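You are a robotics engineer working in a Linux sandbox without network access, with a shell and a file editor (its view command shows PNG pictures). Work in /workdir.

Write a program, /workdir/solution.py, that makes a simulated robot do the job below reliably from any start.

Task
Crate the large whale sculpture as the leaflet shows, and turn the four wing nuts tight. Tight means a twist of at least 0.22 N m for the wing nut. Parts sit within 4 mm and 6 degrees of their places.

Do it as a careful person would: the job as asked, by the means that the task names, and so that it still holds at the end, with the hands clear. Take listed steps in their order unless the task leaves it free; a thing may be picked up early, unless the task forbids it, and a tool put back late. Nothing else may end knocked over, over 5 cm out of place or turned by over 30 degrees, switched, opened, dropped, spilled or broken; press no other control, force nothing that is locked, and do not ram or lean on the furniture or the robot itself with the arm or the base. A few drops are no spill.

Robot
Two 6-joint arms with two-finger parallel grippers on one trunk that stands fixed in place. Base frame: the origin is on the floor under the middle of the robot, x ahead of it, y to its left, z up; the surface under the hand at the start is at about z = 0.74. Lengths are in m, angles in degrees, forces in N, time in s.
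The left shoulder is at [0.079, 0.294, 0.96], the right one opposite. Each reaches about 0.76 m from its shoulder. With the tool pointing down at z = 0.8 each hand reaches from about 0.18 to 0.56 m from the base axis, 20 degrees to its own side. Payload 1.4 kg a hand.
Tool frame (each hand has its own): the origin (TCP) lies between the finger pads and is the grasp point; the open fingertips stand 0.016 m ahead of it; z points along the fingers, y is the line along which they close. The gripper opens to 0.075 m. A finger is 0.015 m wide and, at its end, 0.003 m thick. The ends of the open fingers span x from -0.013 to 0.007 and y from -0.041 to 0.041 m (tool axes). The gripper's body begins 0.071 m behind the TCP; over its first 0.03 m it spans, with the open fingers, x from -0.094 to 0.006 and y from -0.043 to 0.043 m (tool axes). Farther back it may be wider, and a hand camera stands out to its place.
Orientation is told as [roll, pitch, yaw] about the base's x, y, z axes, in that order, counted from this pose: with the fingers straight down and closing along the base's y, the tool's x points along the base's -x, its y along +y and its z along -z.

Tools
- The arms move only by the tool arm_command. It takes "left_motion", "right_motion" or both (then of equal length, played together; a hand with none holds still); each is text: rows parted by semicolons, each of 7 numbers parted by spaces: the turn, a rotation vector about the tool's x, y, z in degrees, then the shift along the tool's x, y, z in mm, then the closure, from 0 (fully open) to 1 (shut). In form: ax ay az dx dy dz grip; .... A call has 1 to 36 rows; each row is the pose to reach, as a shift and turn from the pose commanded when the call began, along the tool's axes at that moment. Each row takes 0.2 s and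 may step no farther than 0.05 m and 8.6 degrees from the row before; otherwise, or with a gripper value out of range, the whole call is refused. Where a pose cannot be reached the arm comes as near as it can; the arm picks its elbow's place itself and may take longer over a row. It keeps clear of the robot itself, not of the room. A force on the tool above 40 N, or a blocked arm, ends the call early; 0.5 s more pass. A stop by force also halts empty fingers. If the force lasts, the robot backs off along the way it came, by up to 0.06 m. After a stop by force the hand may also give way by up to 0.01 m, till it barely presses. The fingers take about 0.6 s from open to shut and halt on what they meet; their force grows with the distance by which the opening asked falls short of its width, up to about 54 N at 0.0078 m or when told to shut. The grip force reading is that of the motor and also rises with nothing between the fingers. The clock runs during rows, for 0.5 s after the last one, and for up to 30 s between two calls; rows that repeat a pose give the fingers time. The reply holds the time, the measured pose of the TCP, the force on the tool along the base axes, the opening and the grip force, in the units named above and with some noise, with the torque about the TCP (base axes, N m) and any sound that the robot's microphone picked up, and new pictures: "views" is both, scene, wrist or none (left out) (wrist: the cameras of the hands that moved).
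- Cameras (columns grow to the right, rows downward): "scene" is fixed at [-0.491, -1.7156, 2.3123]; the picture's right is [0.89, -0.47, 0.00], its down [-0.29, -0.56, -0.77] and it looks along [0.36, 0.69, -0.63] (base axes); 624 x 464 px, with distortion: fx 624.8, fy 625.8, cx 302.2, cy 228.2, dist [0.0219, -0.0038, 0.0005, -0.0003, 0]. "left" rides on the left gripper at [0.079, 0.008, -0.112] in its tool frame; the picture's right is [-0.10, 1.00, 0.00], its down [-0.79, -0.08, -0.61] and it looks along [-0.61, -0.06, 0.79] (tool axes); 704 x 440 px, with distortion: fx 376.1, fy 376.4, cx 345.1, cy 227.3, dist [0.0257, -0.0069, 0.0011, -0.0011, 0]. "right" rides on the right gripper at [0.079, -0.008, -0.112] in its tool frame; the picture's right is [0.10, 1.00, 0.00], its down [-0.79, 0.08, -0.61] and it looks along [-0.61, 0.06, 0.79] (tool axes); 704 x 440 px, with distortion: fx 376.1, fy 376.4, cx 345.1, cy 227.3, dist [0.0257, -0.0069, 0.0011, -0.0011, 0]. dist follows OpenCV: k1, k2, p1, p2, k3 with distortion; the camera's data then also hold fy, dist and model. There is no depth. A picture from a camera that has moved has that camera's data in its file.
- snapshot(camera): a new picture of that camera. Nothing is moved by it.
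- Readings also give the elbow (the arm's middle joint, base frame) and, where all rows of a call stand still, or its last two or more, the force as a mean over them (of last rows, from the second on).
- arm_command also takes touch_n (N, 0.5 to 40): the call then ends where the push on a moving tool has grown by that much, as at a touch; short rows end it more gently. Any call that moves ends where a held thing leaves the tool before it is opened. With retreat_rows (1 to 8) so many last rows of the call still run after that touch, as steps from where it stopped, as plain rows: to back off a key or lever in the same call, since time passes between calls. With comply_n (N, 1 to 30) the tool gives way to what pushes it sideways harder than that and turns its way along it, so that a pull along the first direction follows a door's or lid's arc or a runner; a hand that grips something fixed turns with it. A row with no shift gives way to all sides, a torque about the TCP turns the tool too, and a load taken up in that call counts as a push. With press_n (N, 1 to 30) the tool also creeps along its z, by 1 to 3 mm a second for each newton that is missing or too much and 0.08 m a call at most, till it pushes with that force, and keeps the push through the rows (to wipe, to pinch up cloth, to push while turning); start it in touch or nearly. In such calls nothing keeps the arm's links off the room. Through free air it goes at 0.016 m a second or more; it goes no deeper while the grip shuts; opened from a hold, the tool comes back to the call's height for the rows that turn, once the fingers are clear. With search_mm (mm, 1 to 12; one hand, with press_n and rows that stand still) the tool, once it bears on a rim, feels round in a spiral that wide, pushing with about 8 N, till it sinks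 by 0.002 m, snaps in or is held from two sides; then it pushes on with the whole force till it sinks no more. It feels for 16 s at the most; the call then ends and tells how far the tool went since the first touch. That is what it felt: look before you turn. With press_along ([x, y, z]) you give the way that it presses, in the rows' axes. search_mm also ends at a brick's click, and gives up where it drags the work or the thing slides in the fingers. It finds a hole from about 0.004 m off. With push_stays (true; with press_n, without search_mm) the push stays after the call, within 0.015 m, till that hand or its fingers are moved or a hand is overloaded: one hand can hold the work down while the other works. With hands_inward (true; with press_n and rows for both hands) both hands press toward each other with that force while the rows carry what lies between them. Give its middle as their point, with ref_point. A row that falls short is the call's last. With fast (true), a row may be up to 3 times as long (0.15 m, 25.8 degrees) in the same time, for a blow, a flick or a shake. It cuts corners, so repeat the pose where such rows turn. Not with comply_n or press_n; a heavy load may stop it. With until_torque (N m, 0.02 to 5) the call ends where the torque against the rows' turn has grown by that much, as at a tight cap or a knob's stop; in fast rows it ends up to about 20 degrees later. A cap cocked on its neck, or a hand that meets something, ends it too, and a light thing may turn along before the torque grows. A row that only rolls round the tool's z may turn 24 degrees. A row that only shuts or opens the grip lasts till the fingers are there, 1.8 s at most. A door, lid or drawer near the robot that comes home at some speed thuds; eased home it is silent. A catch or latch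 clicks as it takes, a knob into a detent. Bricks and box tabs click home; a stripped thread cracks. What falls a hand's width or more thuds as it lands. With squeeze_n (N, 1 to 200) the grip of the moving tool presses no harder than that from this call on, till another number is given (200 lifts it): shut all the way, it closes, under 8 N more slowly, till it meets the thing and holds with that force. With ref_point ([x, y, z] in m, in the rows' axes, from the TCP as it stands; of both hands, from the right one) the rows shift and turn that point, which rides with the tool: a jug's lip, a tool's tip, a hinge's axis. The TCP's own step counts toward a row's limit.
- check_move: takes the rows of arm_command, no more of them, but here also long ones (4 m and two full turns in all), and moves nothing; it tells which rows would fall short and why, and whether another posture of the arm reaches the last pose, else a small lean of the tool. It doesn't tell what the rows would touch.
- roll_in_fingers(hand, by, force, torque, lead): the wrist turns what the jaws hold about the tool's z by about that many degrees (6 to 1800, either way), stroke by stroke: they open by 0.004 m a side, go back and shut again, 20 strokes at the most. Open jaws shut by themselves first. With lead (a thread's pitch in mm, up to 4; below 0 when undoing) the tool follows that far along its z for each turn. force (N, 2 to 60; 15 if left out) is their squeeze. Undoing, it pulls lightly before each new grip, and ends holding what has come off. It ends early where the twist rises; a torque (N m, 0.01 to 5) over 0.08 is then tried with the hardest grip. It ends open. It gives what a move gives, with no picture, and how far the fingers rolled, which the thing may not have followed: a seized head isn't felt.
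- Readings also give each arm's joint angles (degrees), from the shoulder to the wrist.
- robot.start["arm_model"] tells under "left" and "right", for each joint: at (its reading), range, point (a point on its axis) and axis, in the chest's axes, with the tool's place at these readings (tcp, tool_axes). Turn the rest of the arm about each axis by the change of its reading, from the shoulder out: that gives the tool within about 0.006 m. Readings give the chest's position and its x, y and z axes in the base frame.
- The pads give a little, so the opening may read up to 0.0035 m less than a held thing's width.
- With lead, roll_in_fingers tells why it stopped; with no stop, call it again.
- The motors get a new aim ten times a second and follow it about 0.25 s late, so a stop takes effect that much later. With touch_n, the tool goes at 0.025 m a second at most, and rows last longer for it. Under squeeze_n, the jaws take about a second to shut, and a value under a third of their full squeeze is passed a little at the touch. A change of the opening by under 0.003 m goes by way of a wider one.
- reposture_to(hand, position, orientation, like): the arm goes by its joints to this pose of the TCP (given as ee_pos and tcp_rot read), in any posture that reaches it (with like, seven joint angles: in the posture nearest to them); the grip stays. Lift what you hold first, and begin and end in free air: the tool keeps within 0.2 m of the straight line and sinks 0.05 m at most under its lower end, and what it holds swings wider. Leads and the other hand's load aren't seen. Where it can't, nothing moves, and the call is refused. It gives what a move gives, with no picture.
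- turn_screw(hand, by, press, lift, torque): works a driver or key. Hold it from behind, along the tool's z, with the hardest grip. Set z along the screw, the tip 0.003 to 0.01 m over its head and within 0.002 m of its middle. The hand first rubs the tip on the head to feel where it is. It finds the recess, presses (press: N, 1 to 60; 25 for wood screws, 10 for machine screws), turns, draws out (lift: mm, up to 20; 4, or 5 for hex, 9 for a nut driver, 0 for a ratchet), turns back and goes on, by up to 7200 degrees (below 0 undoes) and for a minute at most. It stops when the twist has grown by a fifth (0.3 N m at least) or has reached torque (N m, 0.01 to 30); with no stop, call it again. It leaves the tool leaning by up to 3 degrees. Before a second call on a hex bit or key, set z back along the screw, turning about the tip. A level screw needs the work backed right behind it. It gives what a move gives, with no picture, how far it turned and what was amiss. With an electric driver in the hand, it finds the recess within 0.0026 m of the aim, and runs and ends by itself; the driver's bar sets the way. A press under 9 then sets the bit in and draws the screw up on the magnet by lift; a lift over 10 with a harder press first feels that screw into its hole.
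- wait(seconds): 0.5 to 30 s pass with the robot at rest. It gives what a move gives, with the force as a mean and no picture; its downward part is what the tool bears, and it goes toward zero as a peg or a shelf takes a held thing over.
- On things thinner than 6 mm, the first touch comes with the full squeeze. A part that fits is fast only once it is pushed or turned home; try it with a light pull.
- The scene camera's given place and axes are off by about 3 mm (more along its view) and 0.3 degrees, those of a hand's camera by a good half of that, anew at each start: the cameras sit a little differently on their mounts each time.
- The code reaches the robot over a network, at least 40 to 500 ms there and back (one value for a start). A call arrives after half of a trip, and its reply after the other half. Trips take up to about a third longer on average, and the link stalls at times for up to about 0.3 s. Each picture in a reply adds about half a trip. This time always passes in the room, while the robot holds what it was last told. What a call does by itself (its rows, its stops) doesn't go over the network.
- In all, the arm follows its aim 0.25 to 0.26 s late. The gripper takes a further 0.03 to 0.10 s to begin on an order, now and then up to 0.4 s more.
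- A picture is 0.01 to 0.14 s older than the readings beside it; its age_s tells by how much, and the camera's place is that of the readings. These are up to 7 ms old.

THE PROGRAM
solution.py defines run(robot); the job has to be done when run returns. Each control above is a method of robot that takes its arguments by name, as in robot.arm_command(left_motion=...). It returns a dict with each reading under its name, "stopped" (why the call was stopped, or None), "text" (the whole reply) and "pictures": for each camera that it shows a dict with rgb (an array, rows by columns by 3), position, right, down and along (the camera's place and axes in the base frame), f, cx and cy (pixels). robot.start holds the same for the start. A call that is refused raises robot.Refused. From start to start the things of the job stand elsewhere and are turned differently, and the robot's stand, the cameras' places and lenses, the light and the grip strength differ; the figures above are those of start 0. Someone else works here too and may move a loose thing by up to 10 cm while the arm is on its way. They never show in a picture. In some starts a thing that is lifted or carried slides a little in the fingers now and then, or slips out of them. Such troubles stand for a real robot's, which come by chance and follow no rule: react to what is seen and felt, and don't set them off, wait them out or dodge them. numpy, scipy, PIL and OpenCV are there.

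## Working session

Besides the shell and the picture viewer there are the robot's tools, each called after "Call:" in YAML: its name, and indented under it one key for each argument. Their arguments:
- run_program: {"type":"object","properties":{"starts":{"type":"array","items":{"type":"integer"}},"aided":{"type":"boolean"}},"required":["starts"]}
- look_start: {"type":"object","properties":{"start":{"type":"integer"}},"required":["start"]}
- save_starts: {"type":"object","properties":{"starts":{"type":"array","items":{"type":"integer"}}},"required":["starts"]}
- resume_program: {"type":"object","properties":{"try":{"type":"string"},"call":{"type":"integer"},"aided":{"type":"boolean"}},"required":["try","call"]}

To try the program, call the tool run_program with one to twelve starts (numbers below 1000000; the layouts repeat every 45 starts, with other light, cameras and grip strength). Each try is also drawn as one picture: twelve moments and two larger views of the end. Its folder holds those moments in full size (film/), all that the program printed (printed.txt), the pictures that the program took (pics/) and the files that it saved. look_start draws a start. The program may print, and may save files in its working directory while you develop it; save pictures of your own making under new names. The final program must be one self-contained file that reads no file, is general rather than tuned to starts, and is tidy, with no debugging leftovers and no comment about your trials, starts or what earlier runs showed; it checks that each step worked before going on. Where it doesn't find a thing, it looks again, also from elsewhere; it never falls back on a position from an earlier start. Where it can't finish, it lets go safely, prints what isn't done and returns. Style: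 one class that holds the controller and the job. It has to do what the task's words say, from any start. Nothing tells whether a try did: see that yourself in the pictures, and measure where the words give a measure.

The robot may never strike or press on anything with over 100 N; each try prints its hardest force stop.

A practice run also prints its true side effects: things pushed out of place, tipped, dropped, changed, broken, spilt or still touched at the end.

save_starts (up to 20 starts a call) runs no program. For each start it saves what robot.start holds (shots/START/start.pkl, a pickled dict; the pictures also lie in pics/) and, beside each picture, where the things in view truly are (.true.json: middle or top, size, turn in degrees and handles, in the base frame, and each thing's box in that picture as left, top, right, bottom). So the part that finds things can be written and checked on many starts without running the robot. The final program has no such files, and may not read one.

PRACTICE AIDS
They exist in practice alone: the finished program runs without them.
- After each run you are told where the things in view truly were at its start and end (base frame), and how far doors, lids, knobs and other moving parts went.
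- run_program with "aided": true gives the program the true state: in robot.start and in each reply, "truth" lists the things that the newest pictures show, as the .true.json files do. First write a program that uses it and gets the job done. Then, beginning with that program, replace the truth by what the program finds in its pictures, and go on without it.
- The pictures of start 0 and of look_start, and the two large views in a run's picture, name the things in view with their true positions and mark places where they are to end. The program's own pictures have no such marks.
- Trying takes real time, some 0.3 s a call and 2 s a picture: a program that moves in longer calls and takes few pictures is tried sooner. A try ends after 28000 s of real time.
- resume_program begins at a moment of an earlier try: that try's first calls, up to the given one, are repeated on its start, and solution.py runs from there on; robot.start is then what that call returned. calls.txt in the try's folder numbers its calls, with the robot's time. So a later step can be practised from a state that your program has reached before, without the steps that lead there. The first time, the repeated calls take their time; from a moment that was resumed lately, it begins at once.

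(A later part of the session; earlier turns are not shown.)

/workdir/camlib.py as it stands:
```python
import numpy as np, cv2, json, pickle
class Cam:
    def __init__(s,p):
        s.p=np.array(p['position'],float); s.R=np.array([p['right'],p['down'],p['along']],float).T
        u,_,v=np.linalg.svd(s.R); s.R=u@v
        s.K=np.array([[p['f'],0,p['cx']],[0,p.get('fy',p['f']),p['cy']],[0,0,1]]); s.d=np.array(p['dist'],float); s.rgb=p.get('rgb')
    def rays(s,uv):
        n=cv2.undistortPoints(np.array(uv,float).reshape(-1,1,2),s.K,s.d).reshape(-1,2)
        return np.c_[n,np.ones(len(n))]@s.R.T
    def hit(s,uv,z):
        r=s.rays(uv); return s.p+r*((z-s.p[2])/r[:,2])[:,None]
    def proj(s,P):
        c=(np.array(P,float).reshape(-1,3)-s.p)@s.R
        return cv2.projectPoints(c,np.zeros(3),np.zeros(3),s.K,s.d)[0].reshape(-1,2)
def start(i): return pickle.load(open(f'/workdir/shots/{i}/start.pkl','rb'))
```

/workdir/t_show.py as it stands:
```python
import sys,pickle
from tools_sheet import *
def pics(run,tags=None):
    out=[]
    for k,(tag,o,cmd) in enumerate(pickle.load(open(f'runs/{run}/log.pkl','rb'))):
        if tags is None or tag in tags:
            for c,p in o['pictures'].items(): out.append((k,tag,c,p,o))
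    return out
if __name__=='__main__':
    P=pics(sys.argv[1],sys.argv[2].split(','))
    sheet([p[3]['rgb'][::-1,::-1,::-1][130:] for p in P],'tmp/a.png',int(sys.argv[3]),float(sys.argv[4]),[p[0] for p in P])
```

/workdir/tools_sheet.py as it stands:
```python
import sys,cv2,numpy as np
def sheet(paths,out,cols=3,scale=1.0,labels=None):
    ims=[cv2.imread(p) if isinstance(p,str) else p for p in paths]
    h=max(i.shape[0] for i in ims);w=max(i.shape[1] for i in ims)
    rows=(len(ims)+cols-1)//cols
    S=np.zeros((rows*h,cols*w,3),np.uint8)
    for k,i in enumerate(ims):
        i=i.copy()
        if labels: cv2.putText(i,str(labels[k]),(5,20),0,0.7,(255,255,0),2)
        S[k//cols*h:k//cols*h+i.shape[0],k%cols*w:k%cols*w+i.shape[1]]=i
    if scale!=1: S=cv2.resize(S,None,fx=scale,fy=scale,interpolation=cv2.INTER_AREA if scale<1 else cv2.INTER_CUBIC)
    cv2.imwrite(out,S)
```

View /workdir/tmp/a.png

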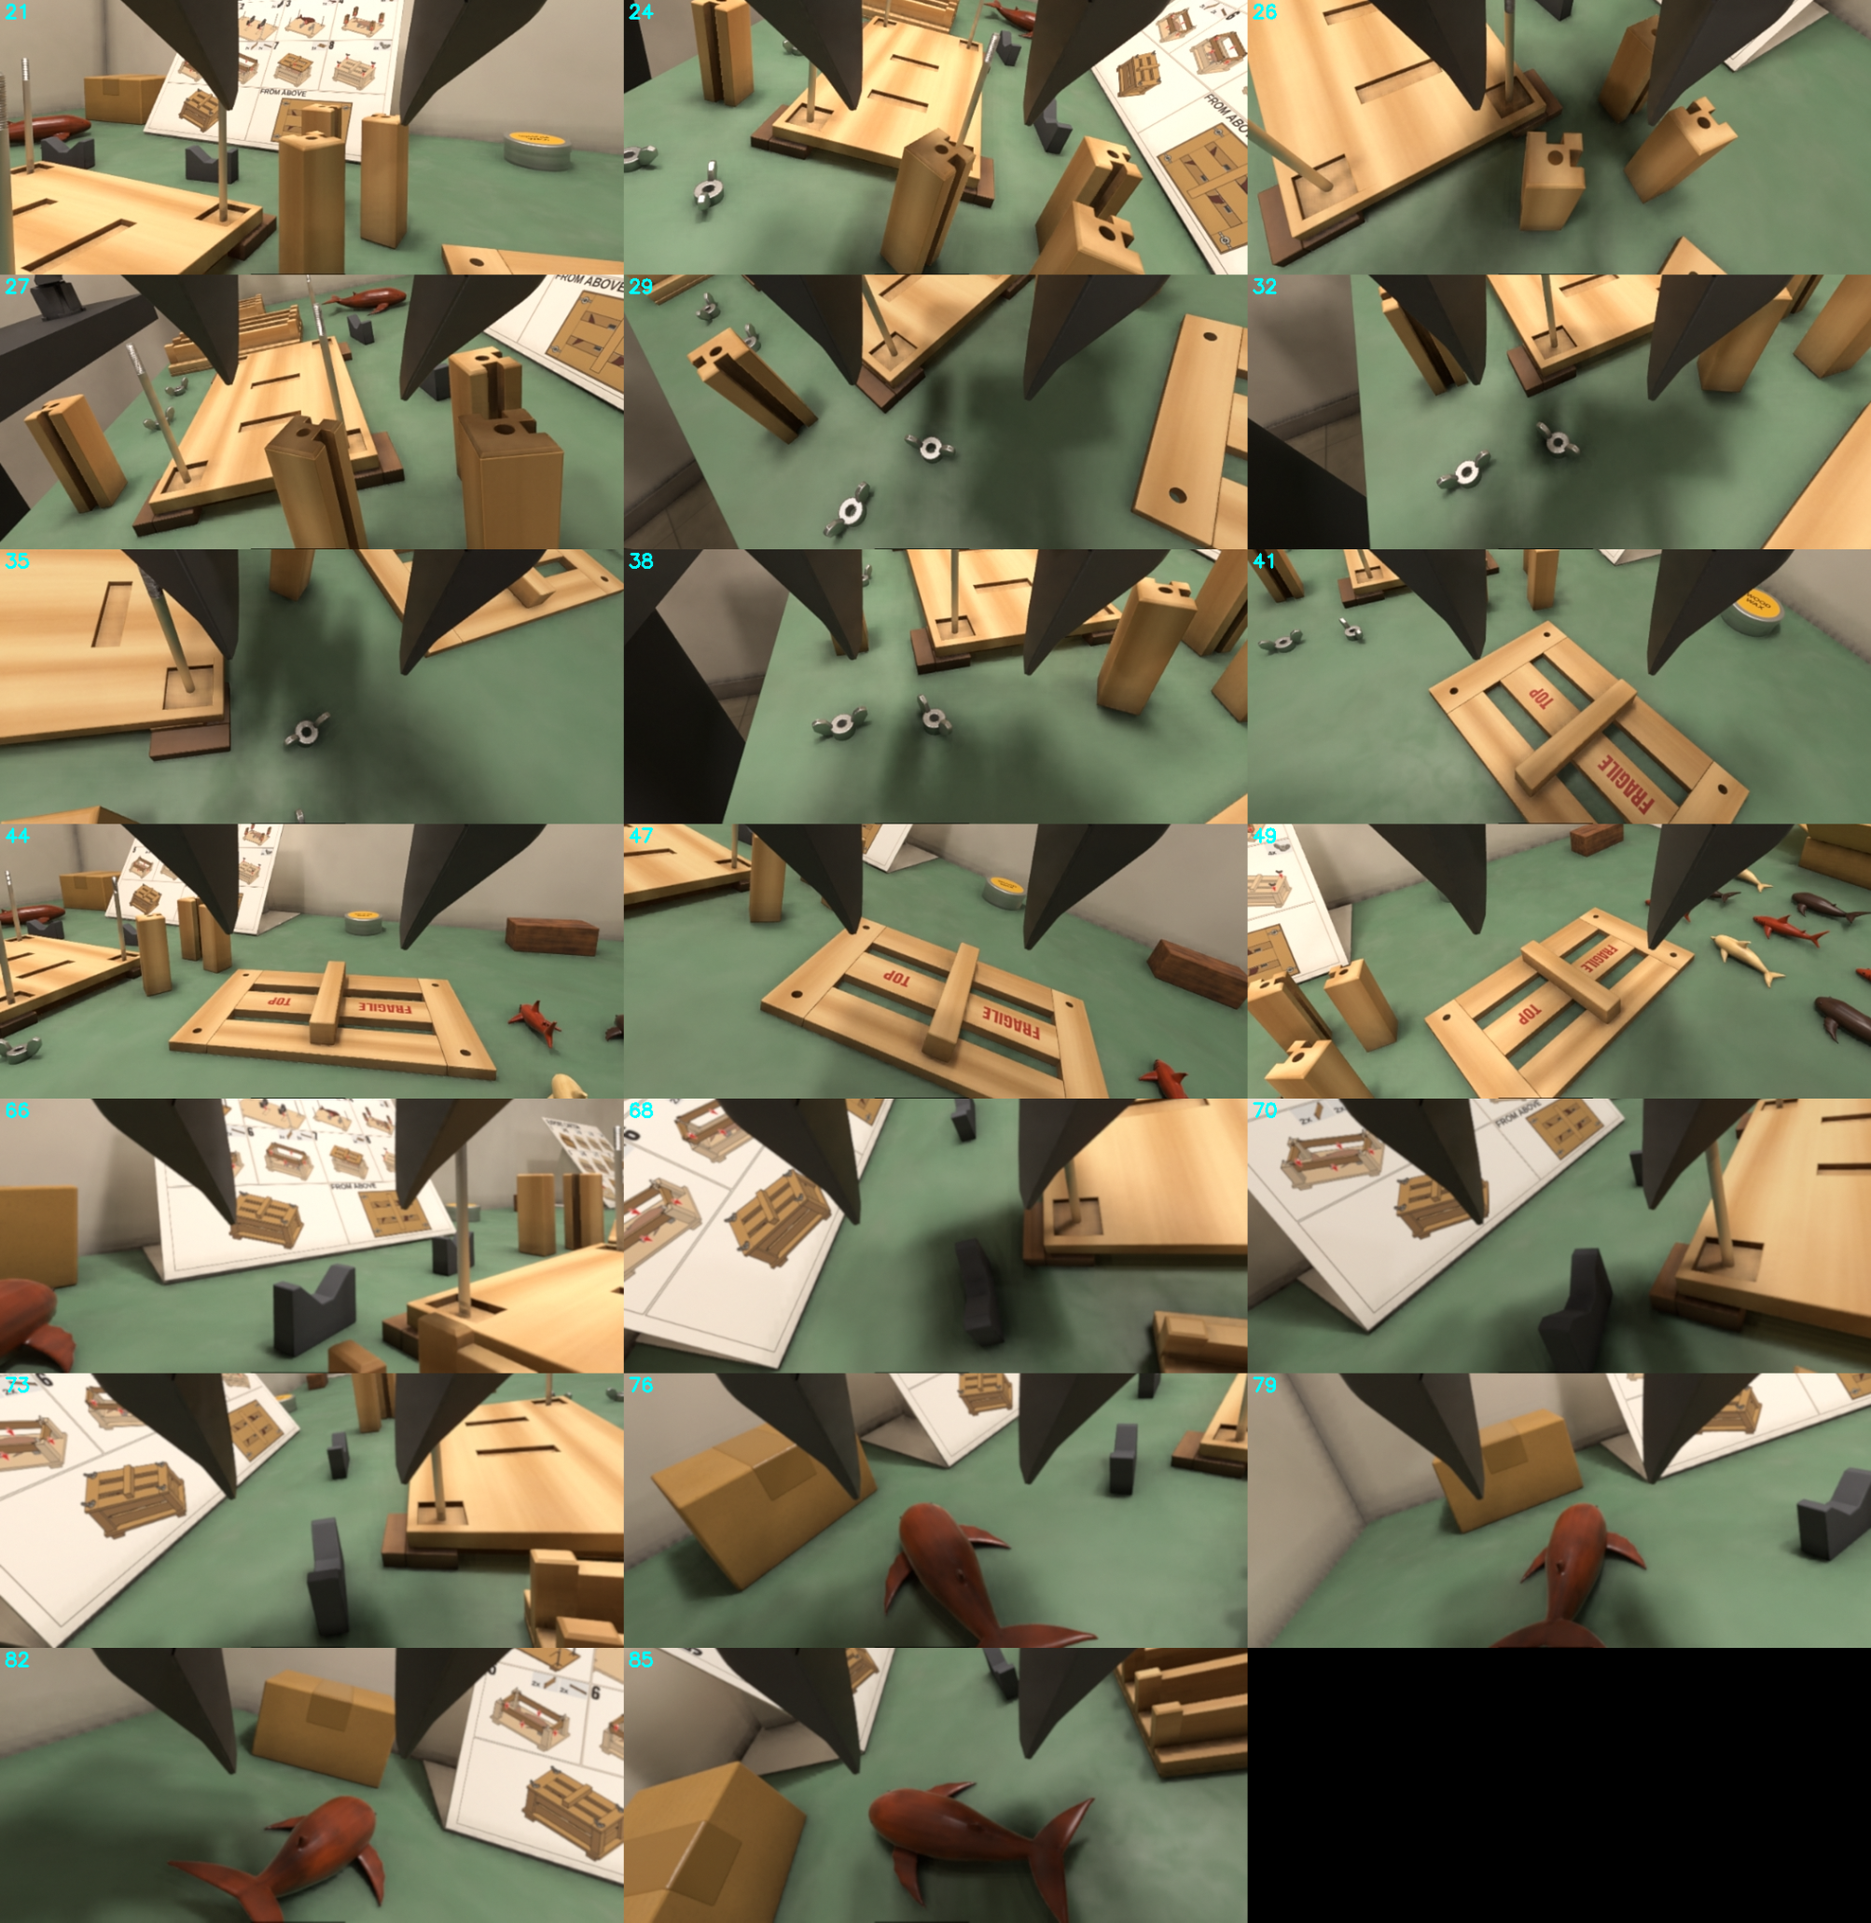

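```bash
cd /workdir; python3 t_show.py 007_start7 short,long 3 0.95; python3 -c "
from t_show import *
P={p[0]:p for p in pics('007_start7')}
print(P.keys())
f=lambda k,x,y,w=130,s=4:cv2.resize(P[k][3]['rgb'][::-1,::-1,::-1][y:y+w,x:x+w],None,fx=s,fy=s,interpolation=cv2.INTER_CUBIC)
sheet([f(26,285,255),f(26,440,215),f(24,465,270),f(29,280,260),f(38,180,260),f(24,30,275),f(35,190,210),f(24,370,140),f(27,100,180)],'tmp/b.png',3)
"
```

```text
dict_keys([0, 2, 3, 4, 5, 6, 7, 8, 9, 10, 11, 12, 13, 14, 15, 16, 17, 18, 19, 21, 24, 26, 27, 29, 32, 35, 38, 41, 44, 47, 49, 51, 52, 53, 54, 55, 56, 57, 58, 59, 60, 61, 62, 63, 64, 66, 68, 70, 73, 76, 79, 82, 85, 87, 88, 89, 91, 94, 97, 100])
```

View /workdir/tmp/a.png

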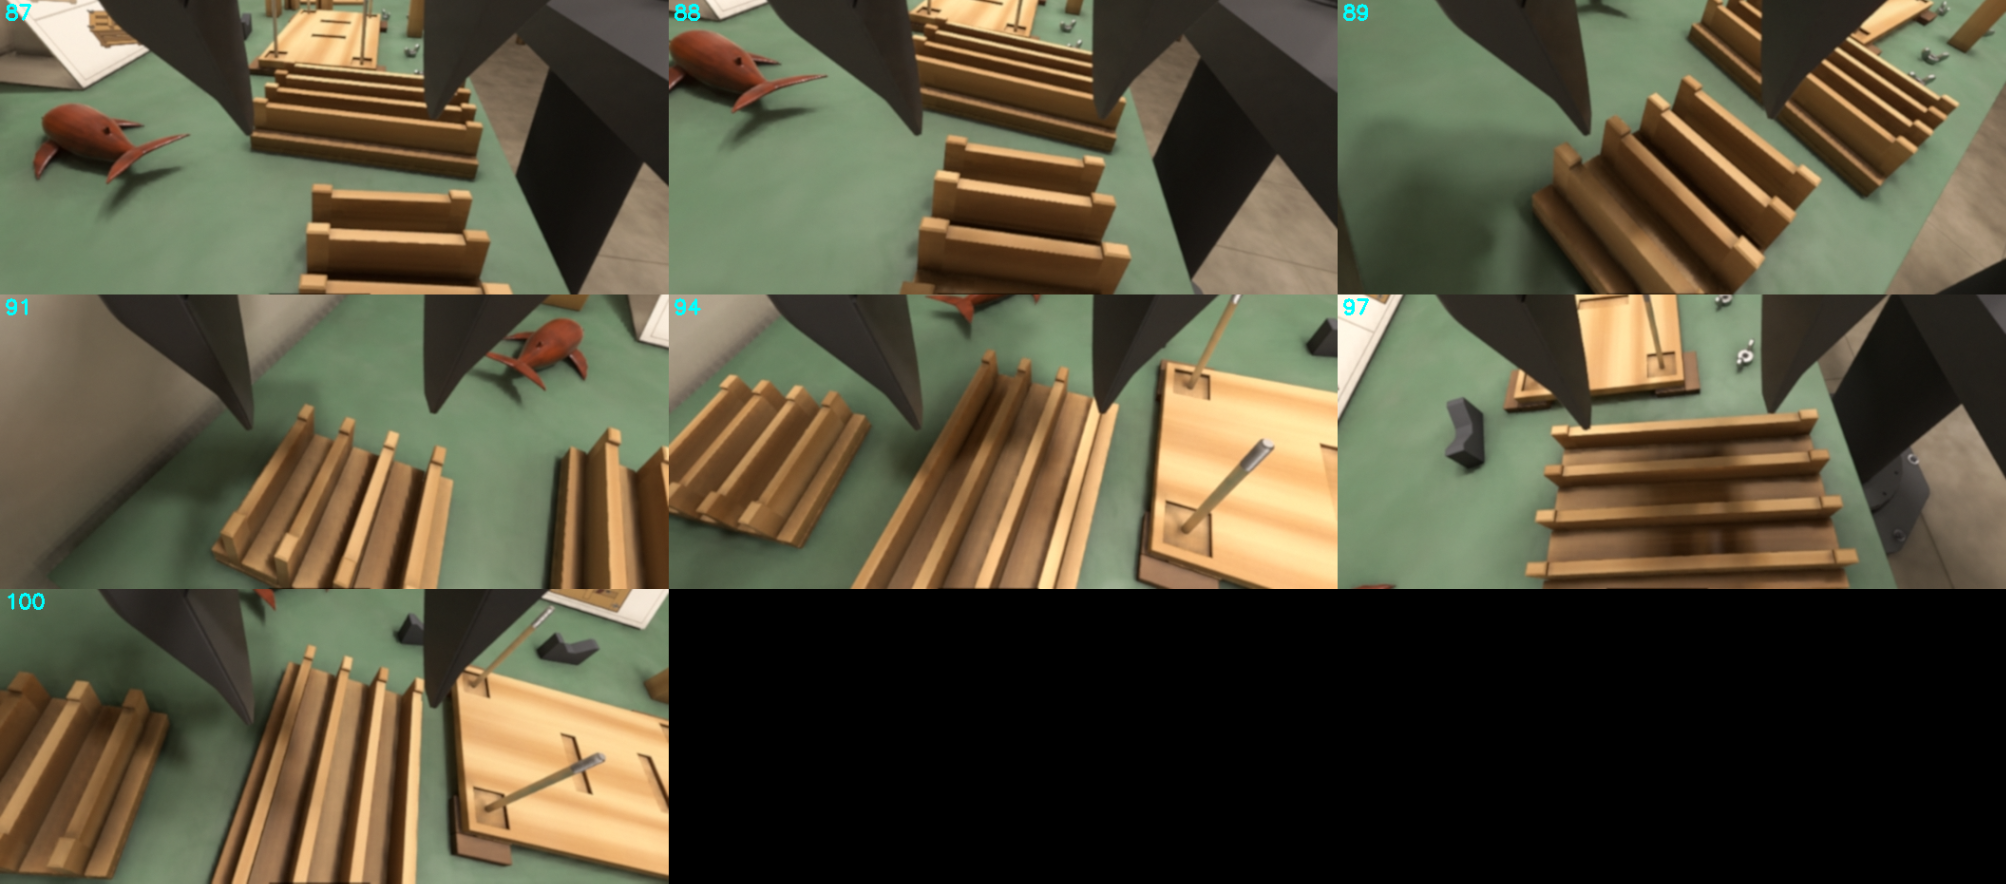

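View /workdir/tmp/b.png

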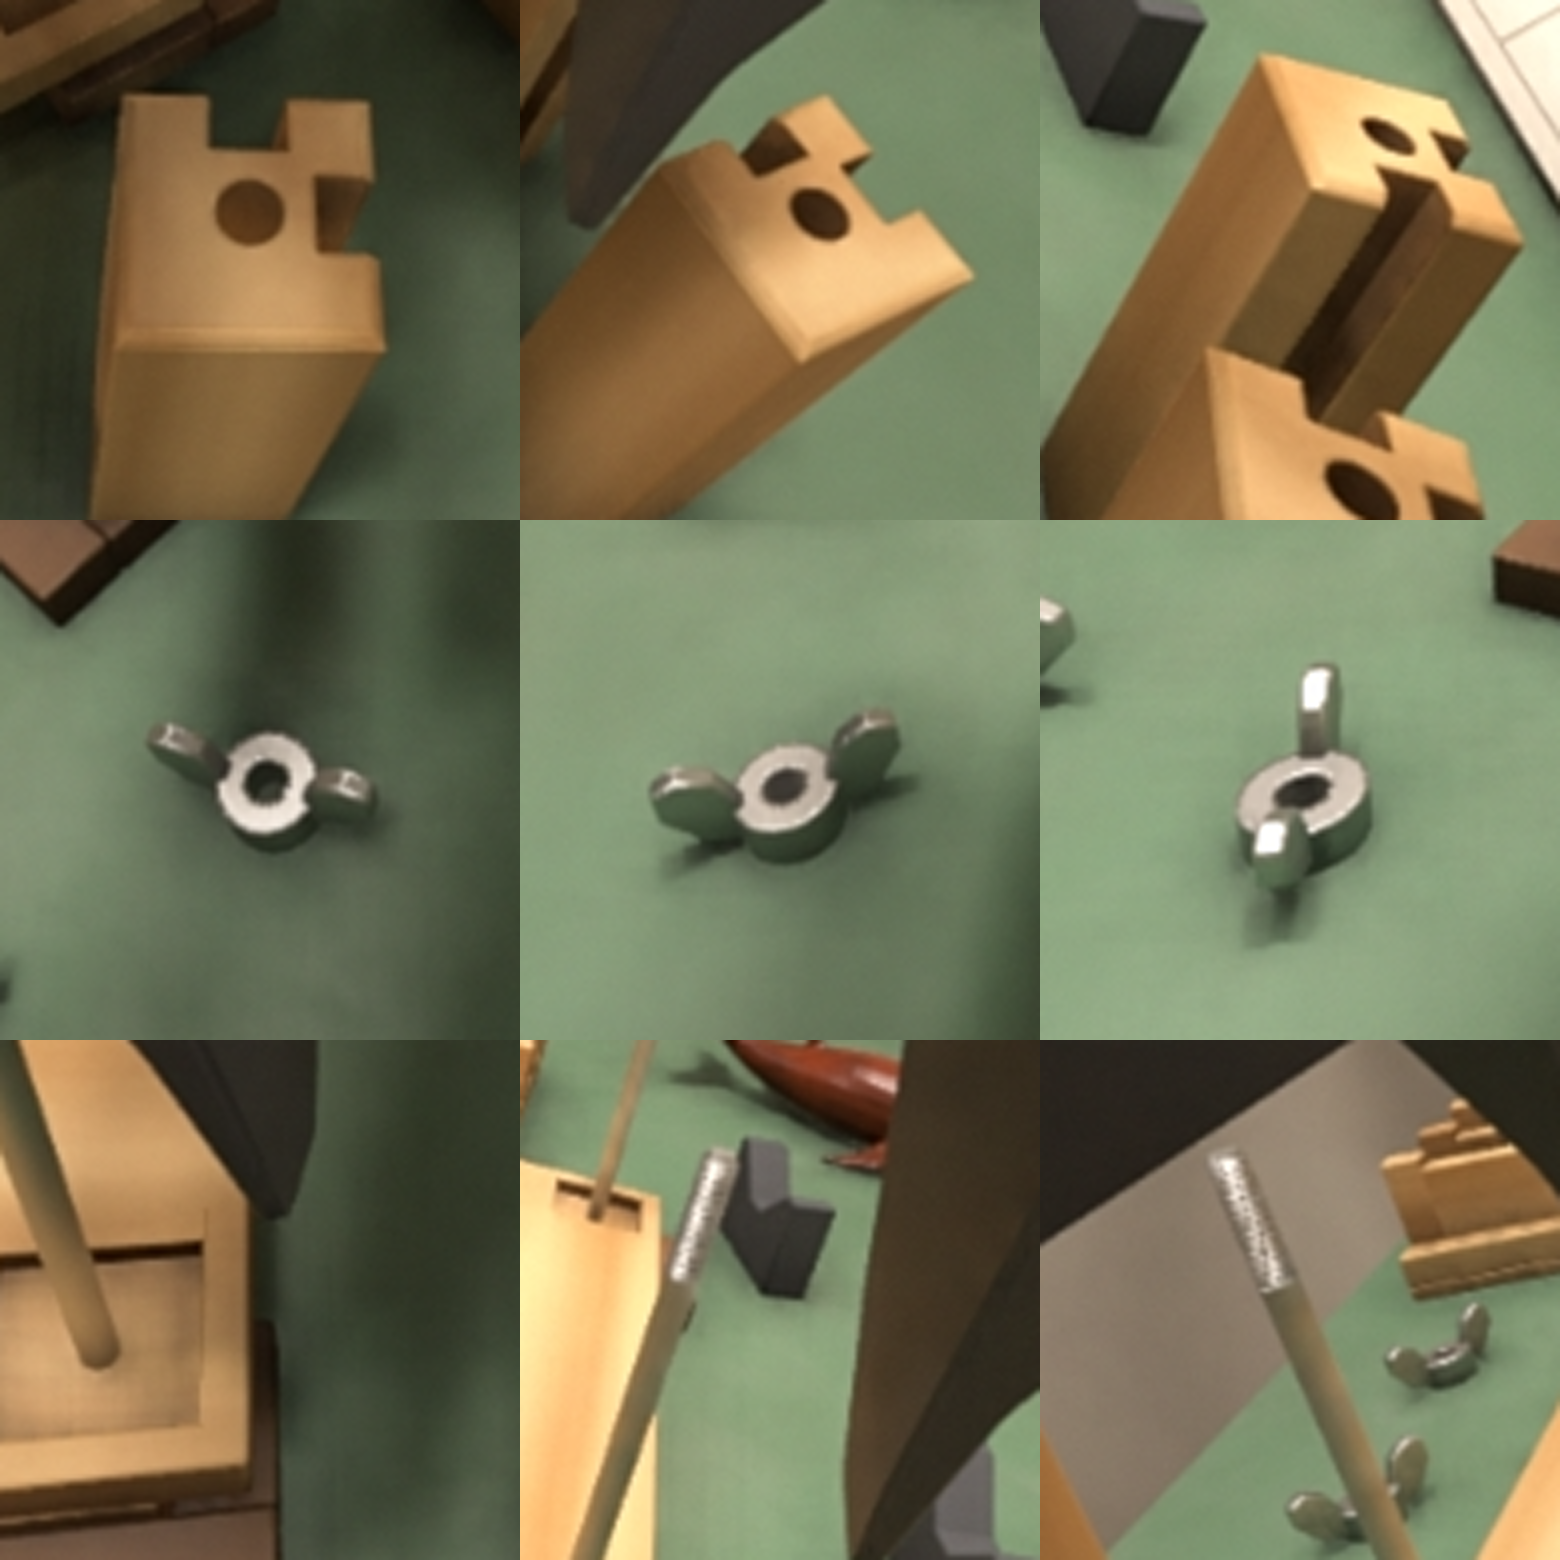

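```bash
cd /workdir; python3 -c "
from t_show import *
from camlib import *
P=pics('007_start7',['base'])
ims=[]
for k,tag,h,p,o in P[:9]+P[18:24]:
    c=Cam(p); im=p['rgb'][...,::-1].copy()
    C=np.array([[-.083,-.138],[.083,-.138],[.083,.138],[-.083,.138]])+[0.46,-0.02]
    cv2.polylines(im,[c.proj(np.c_[C,[0.762]*4]).astype(np.int32)],True,(255,0,255),1)
    ims.append(im[:330])
sheet(ims,'tmp/a.png',3,0.9,[p[0] for p in P[:9]+P[18:24]])
"
```

```text
(no output)
```

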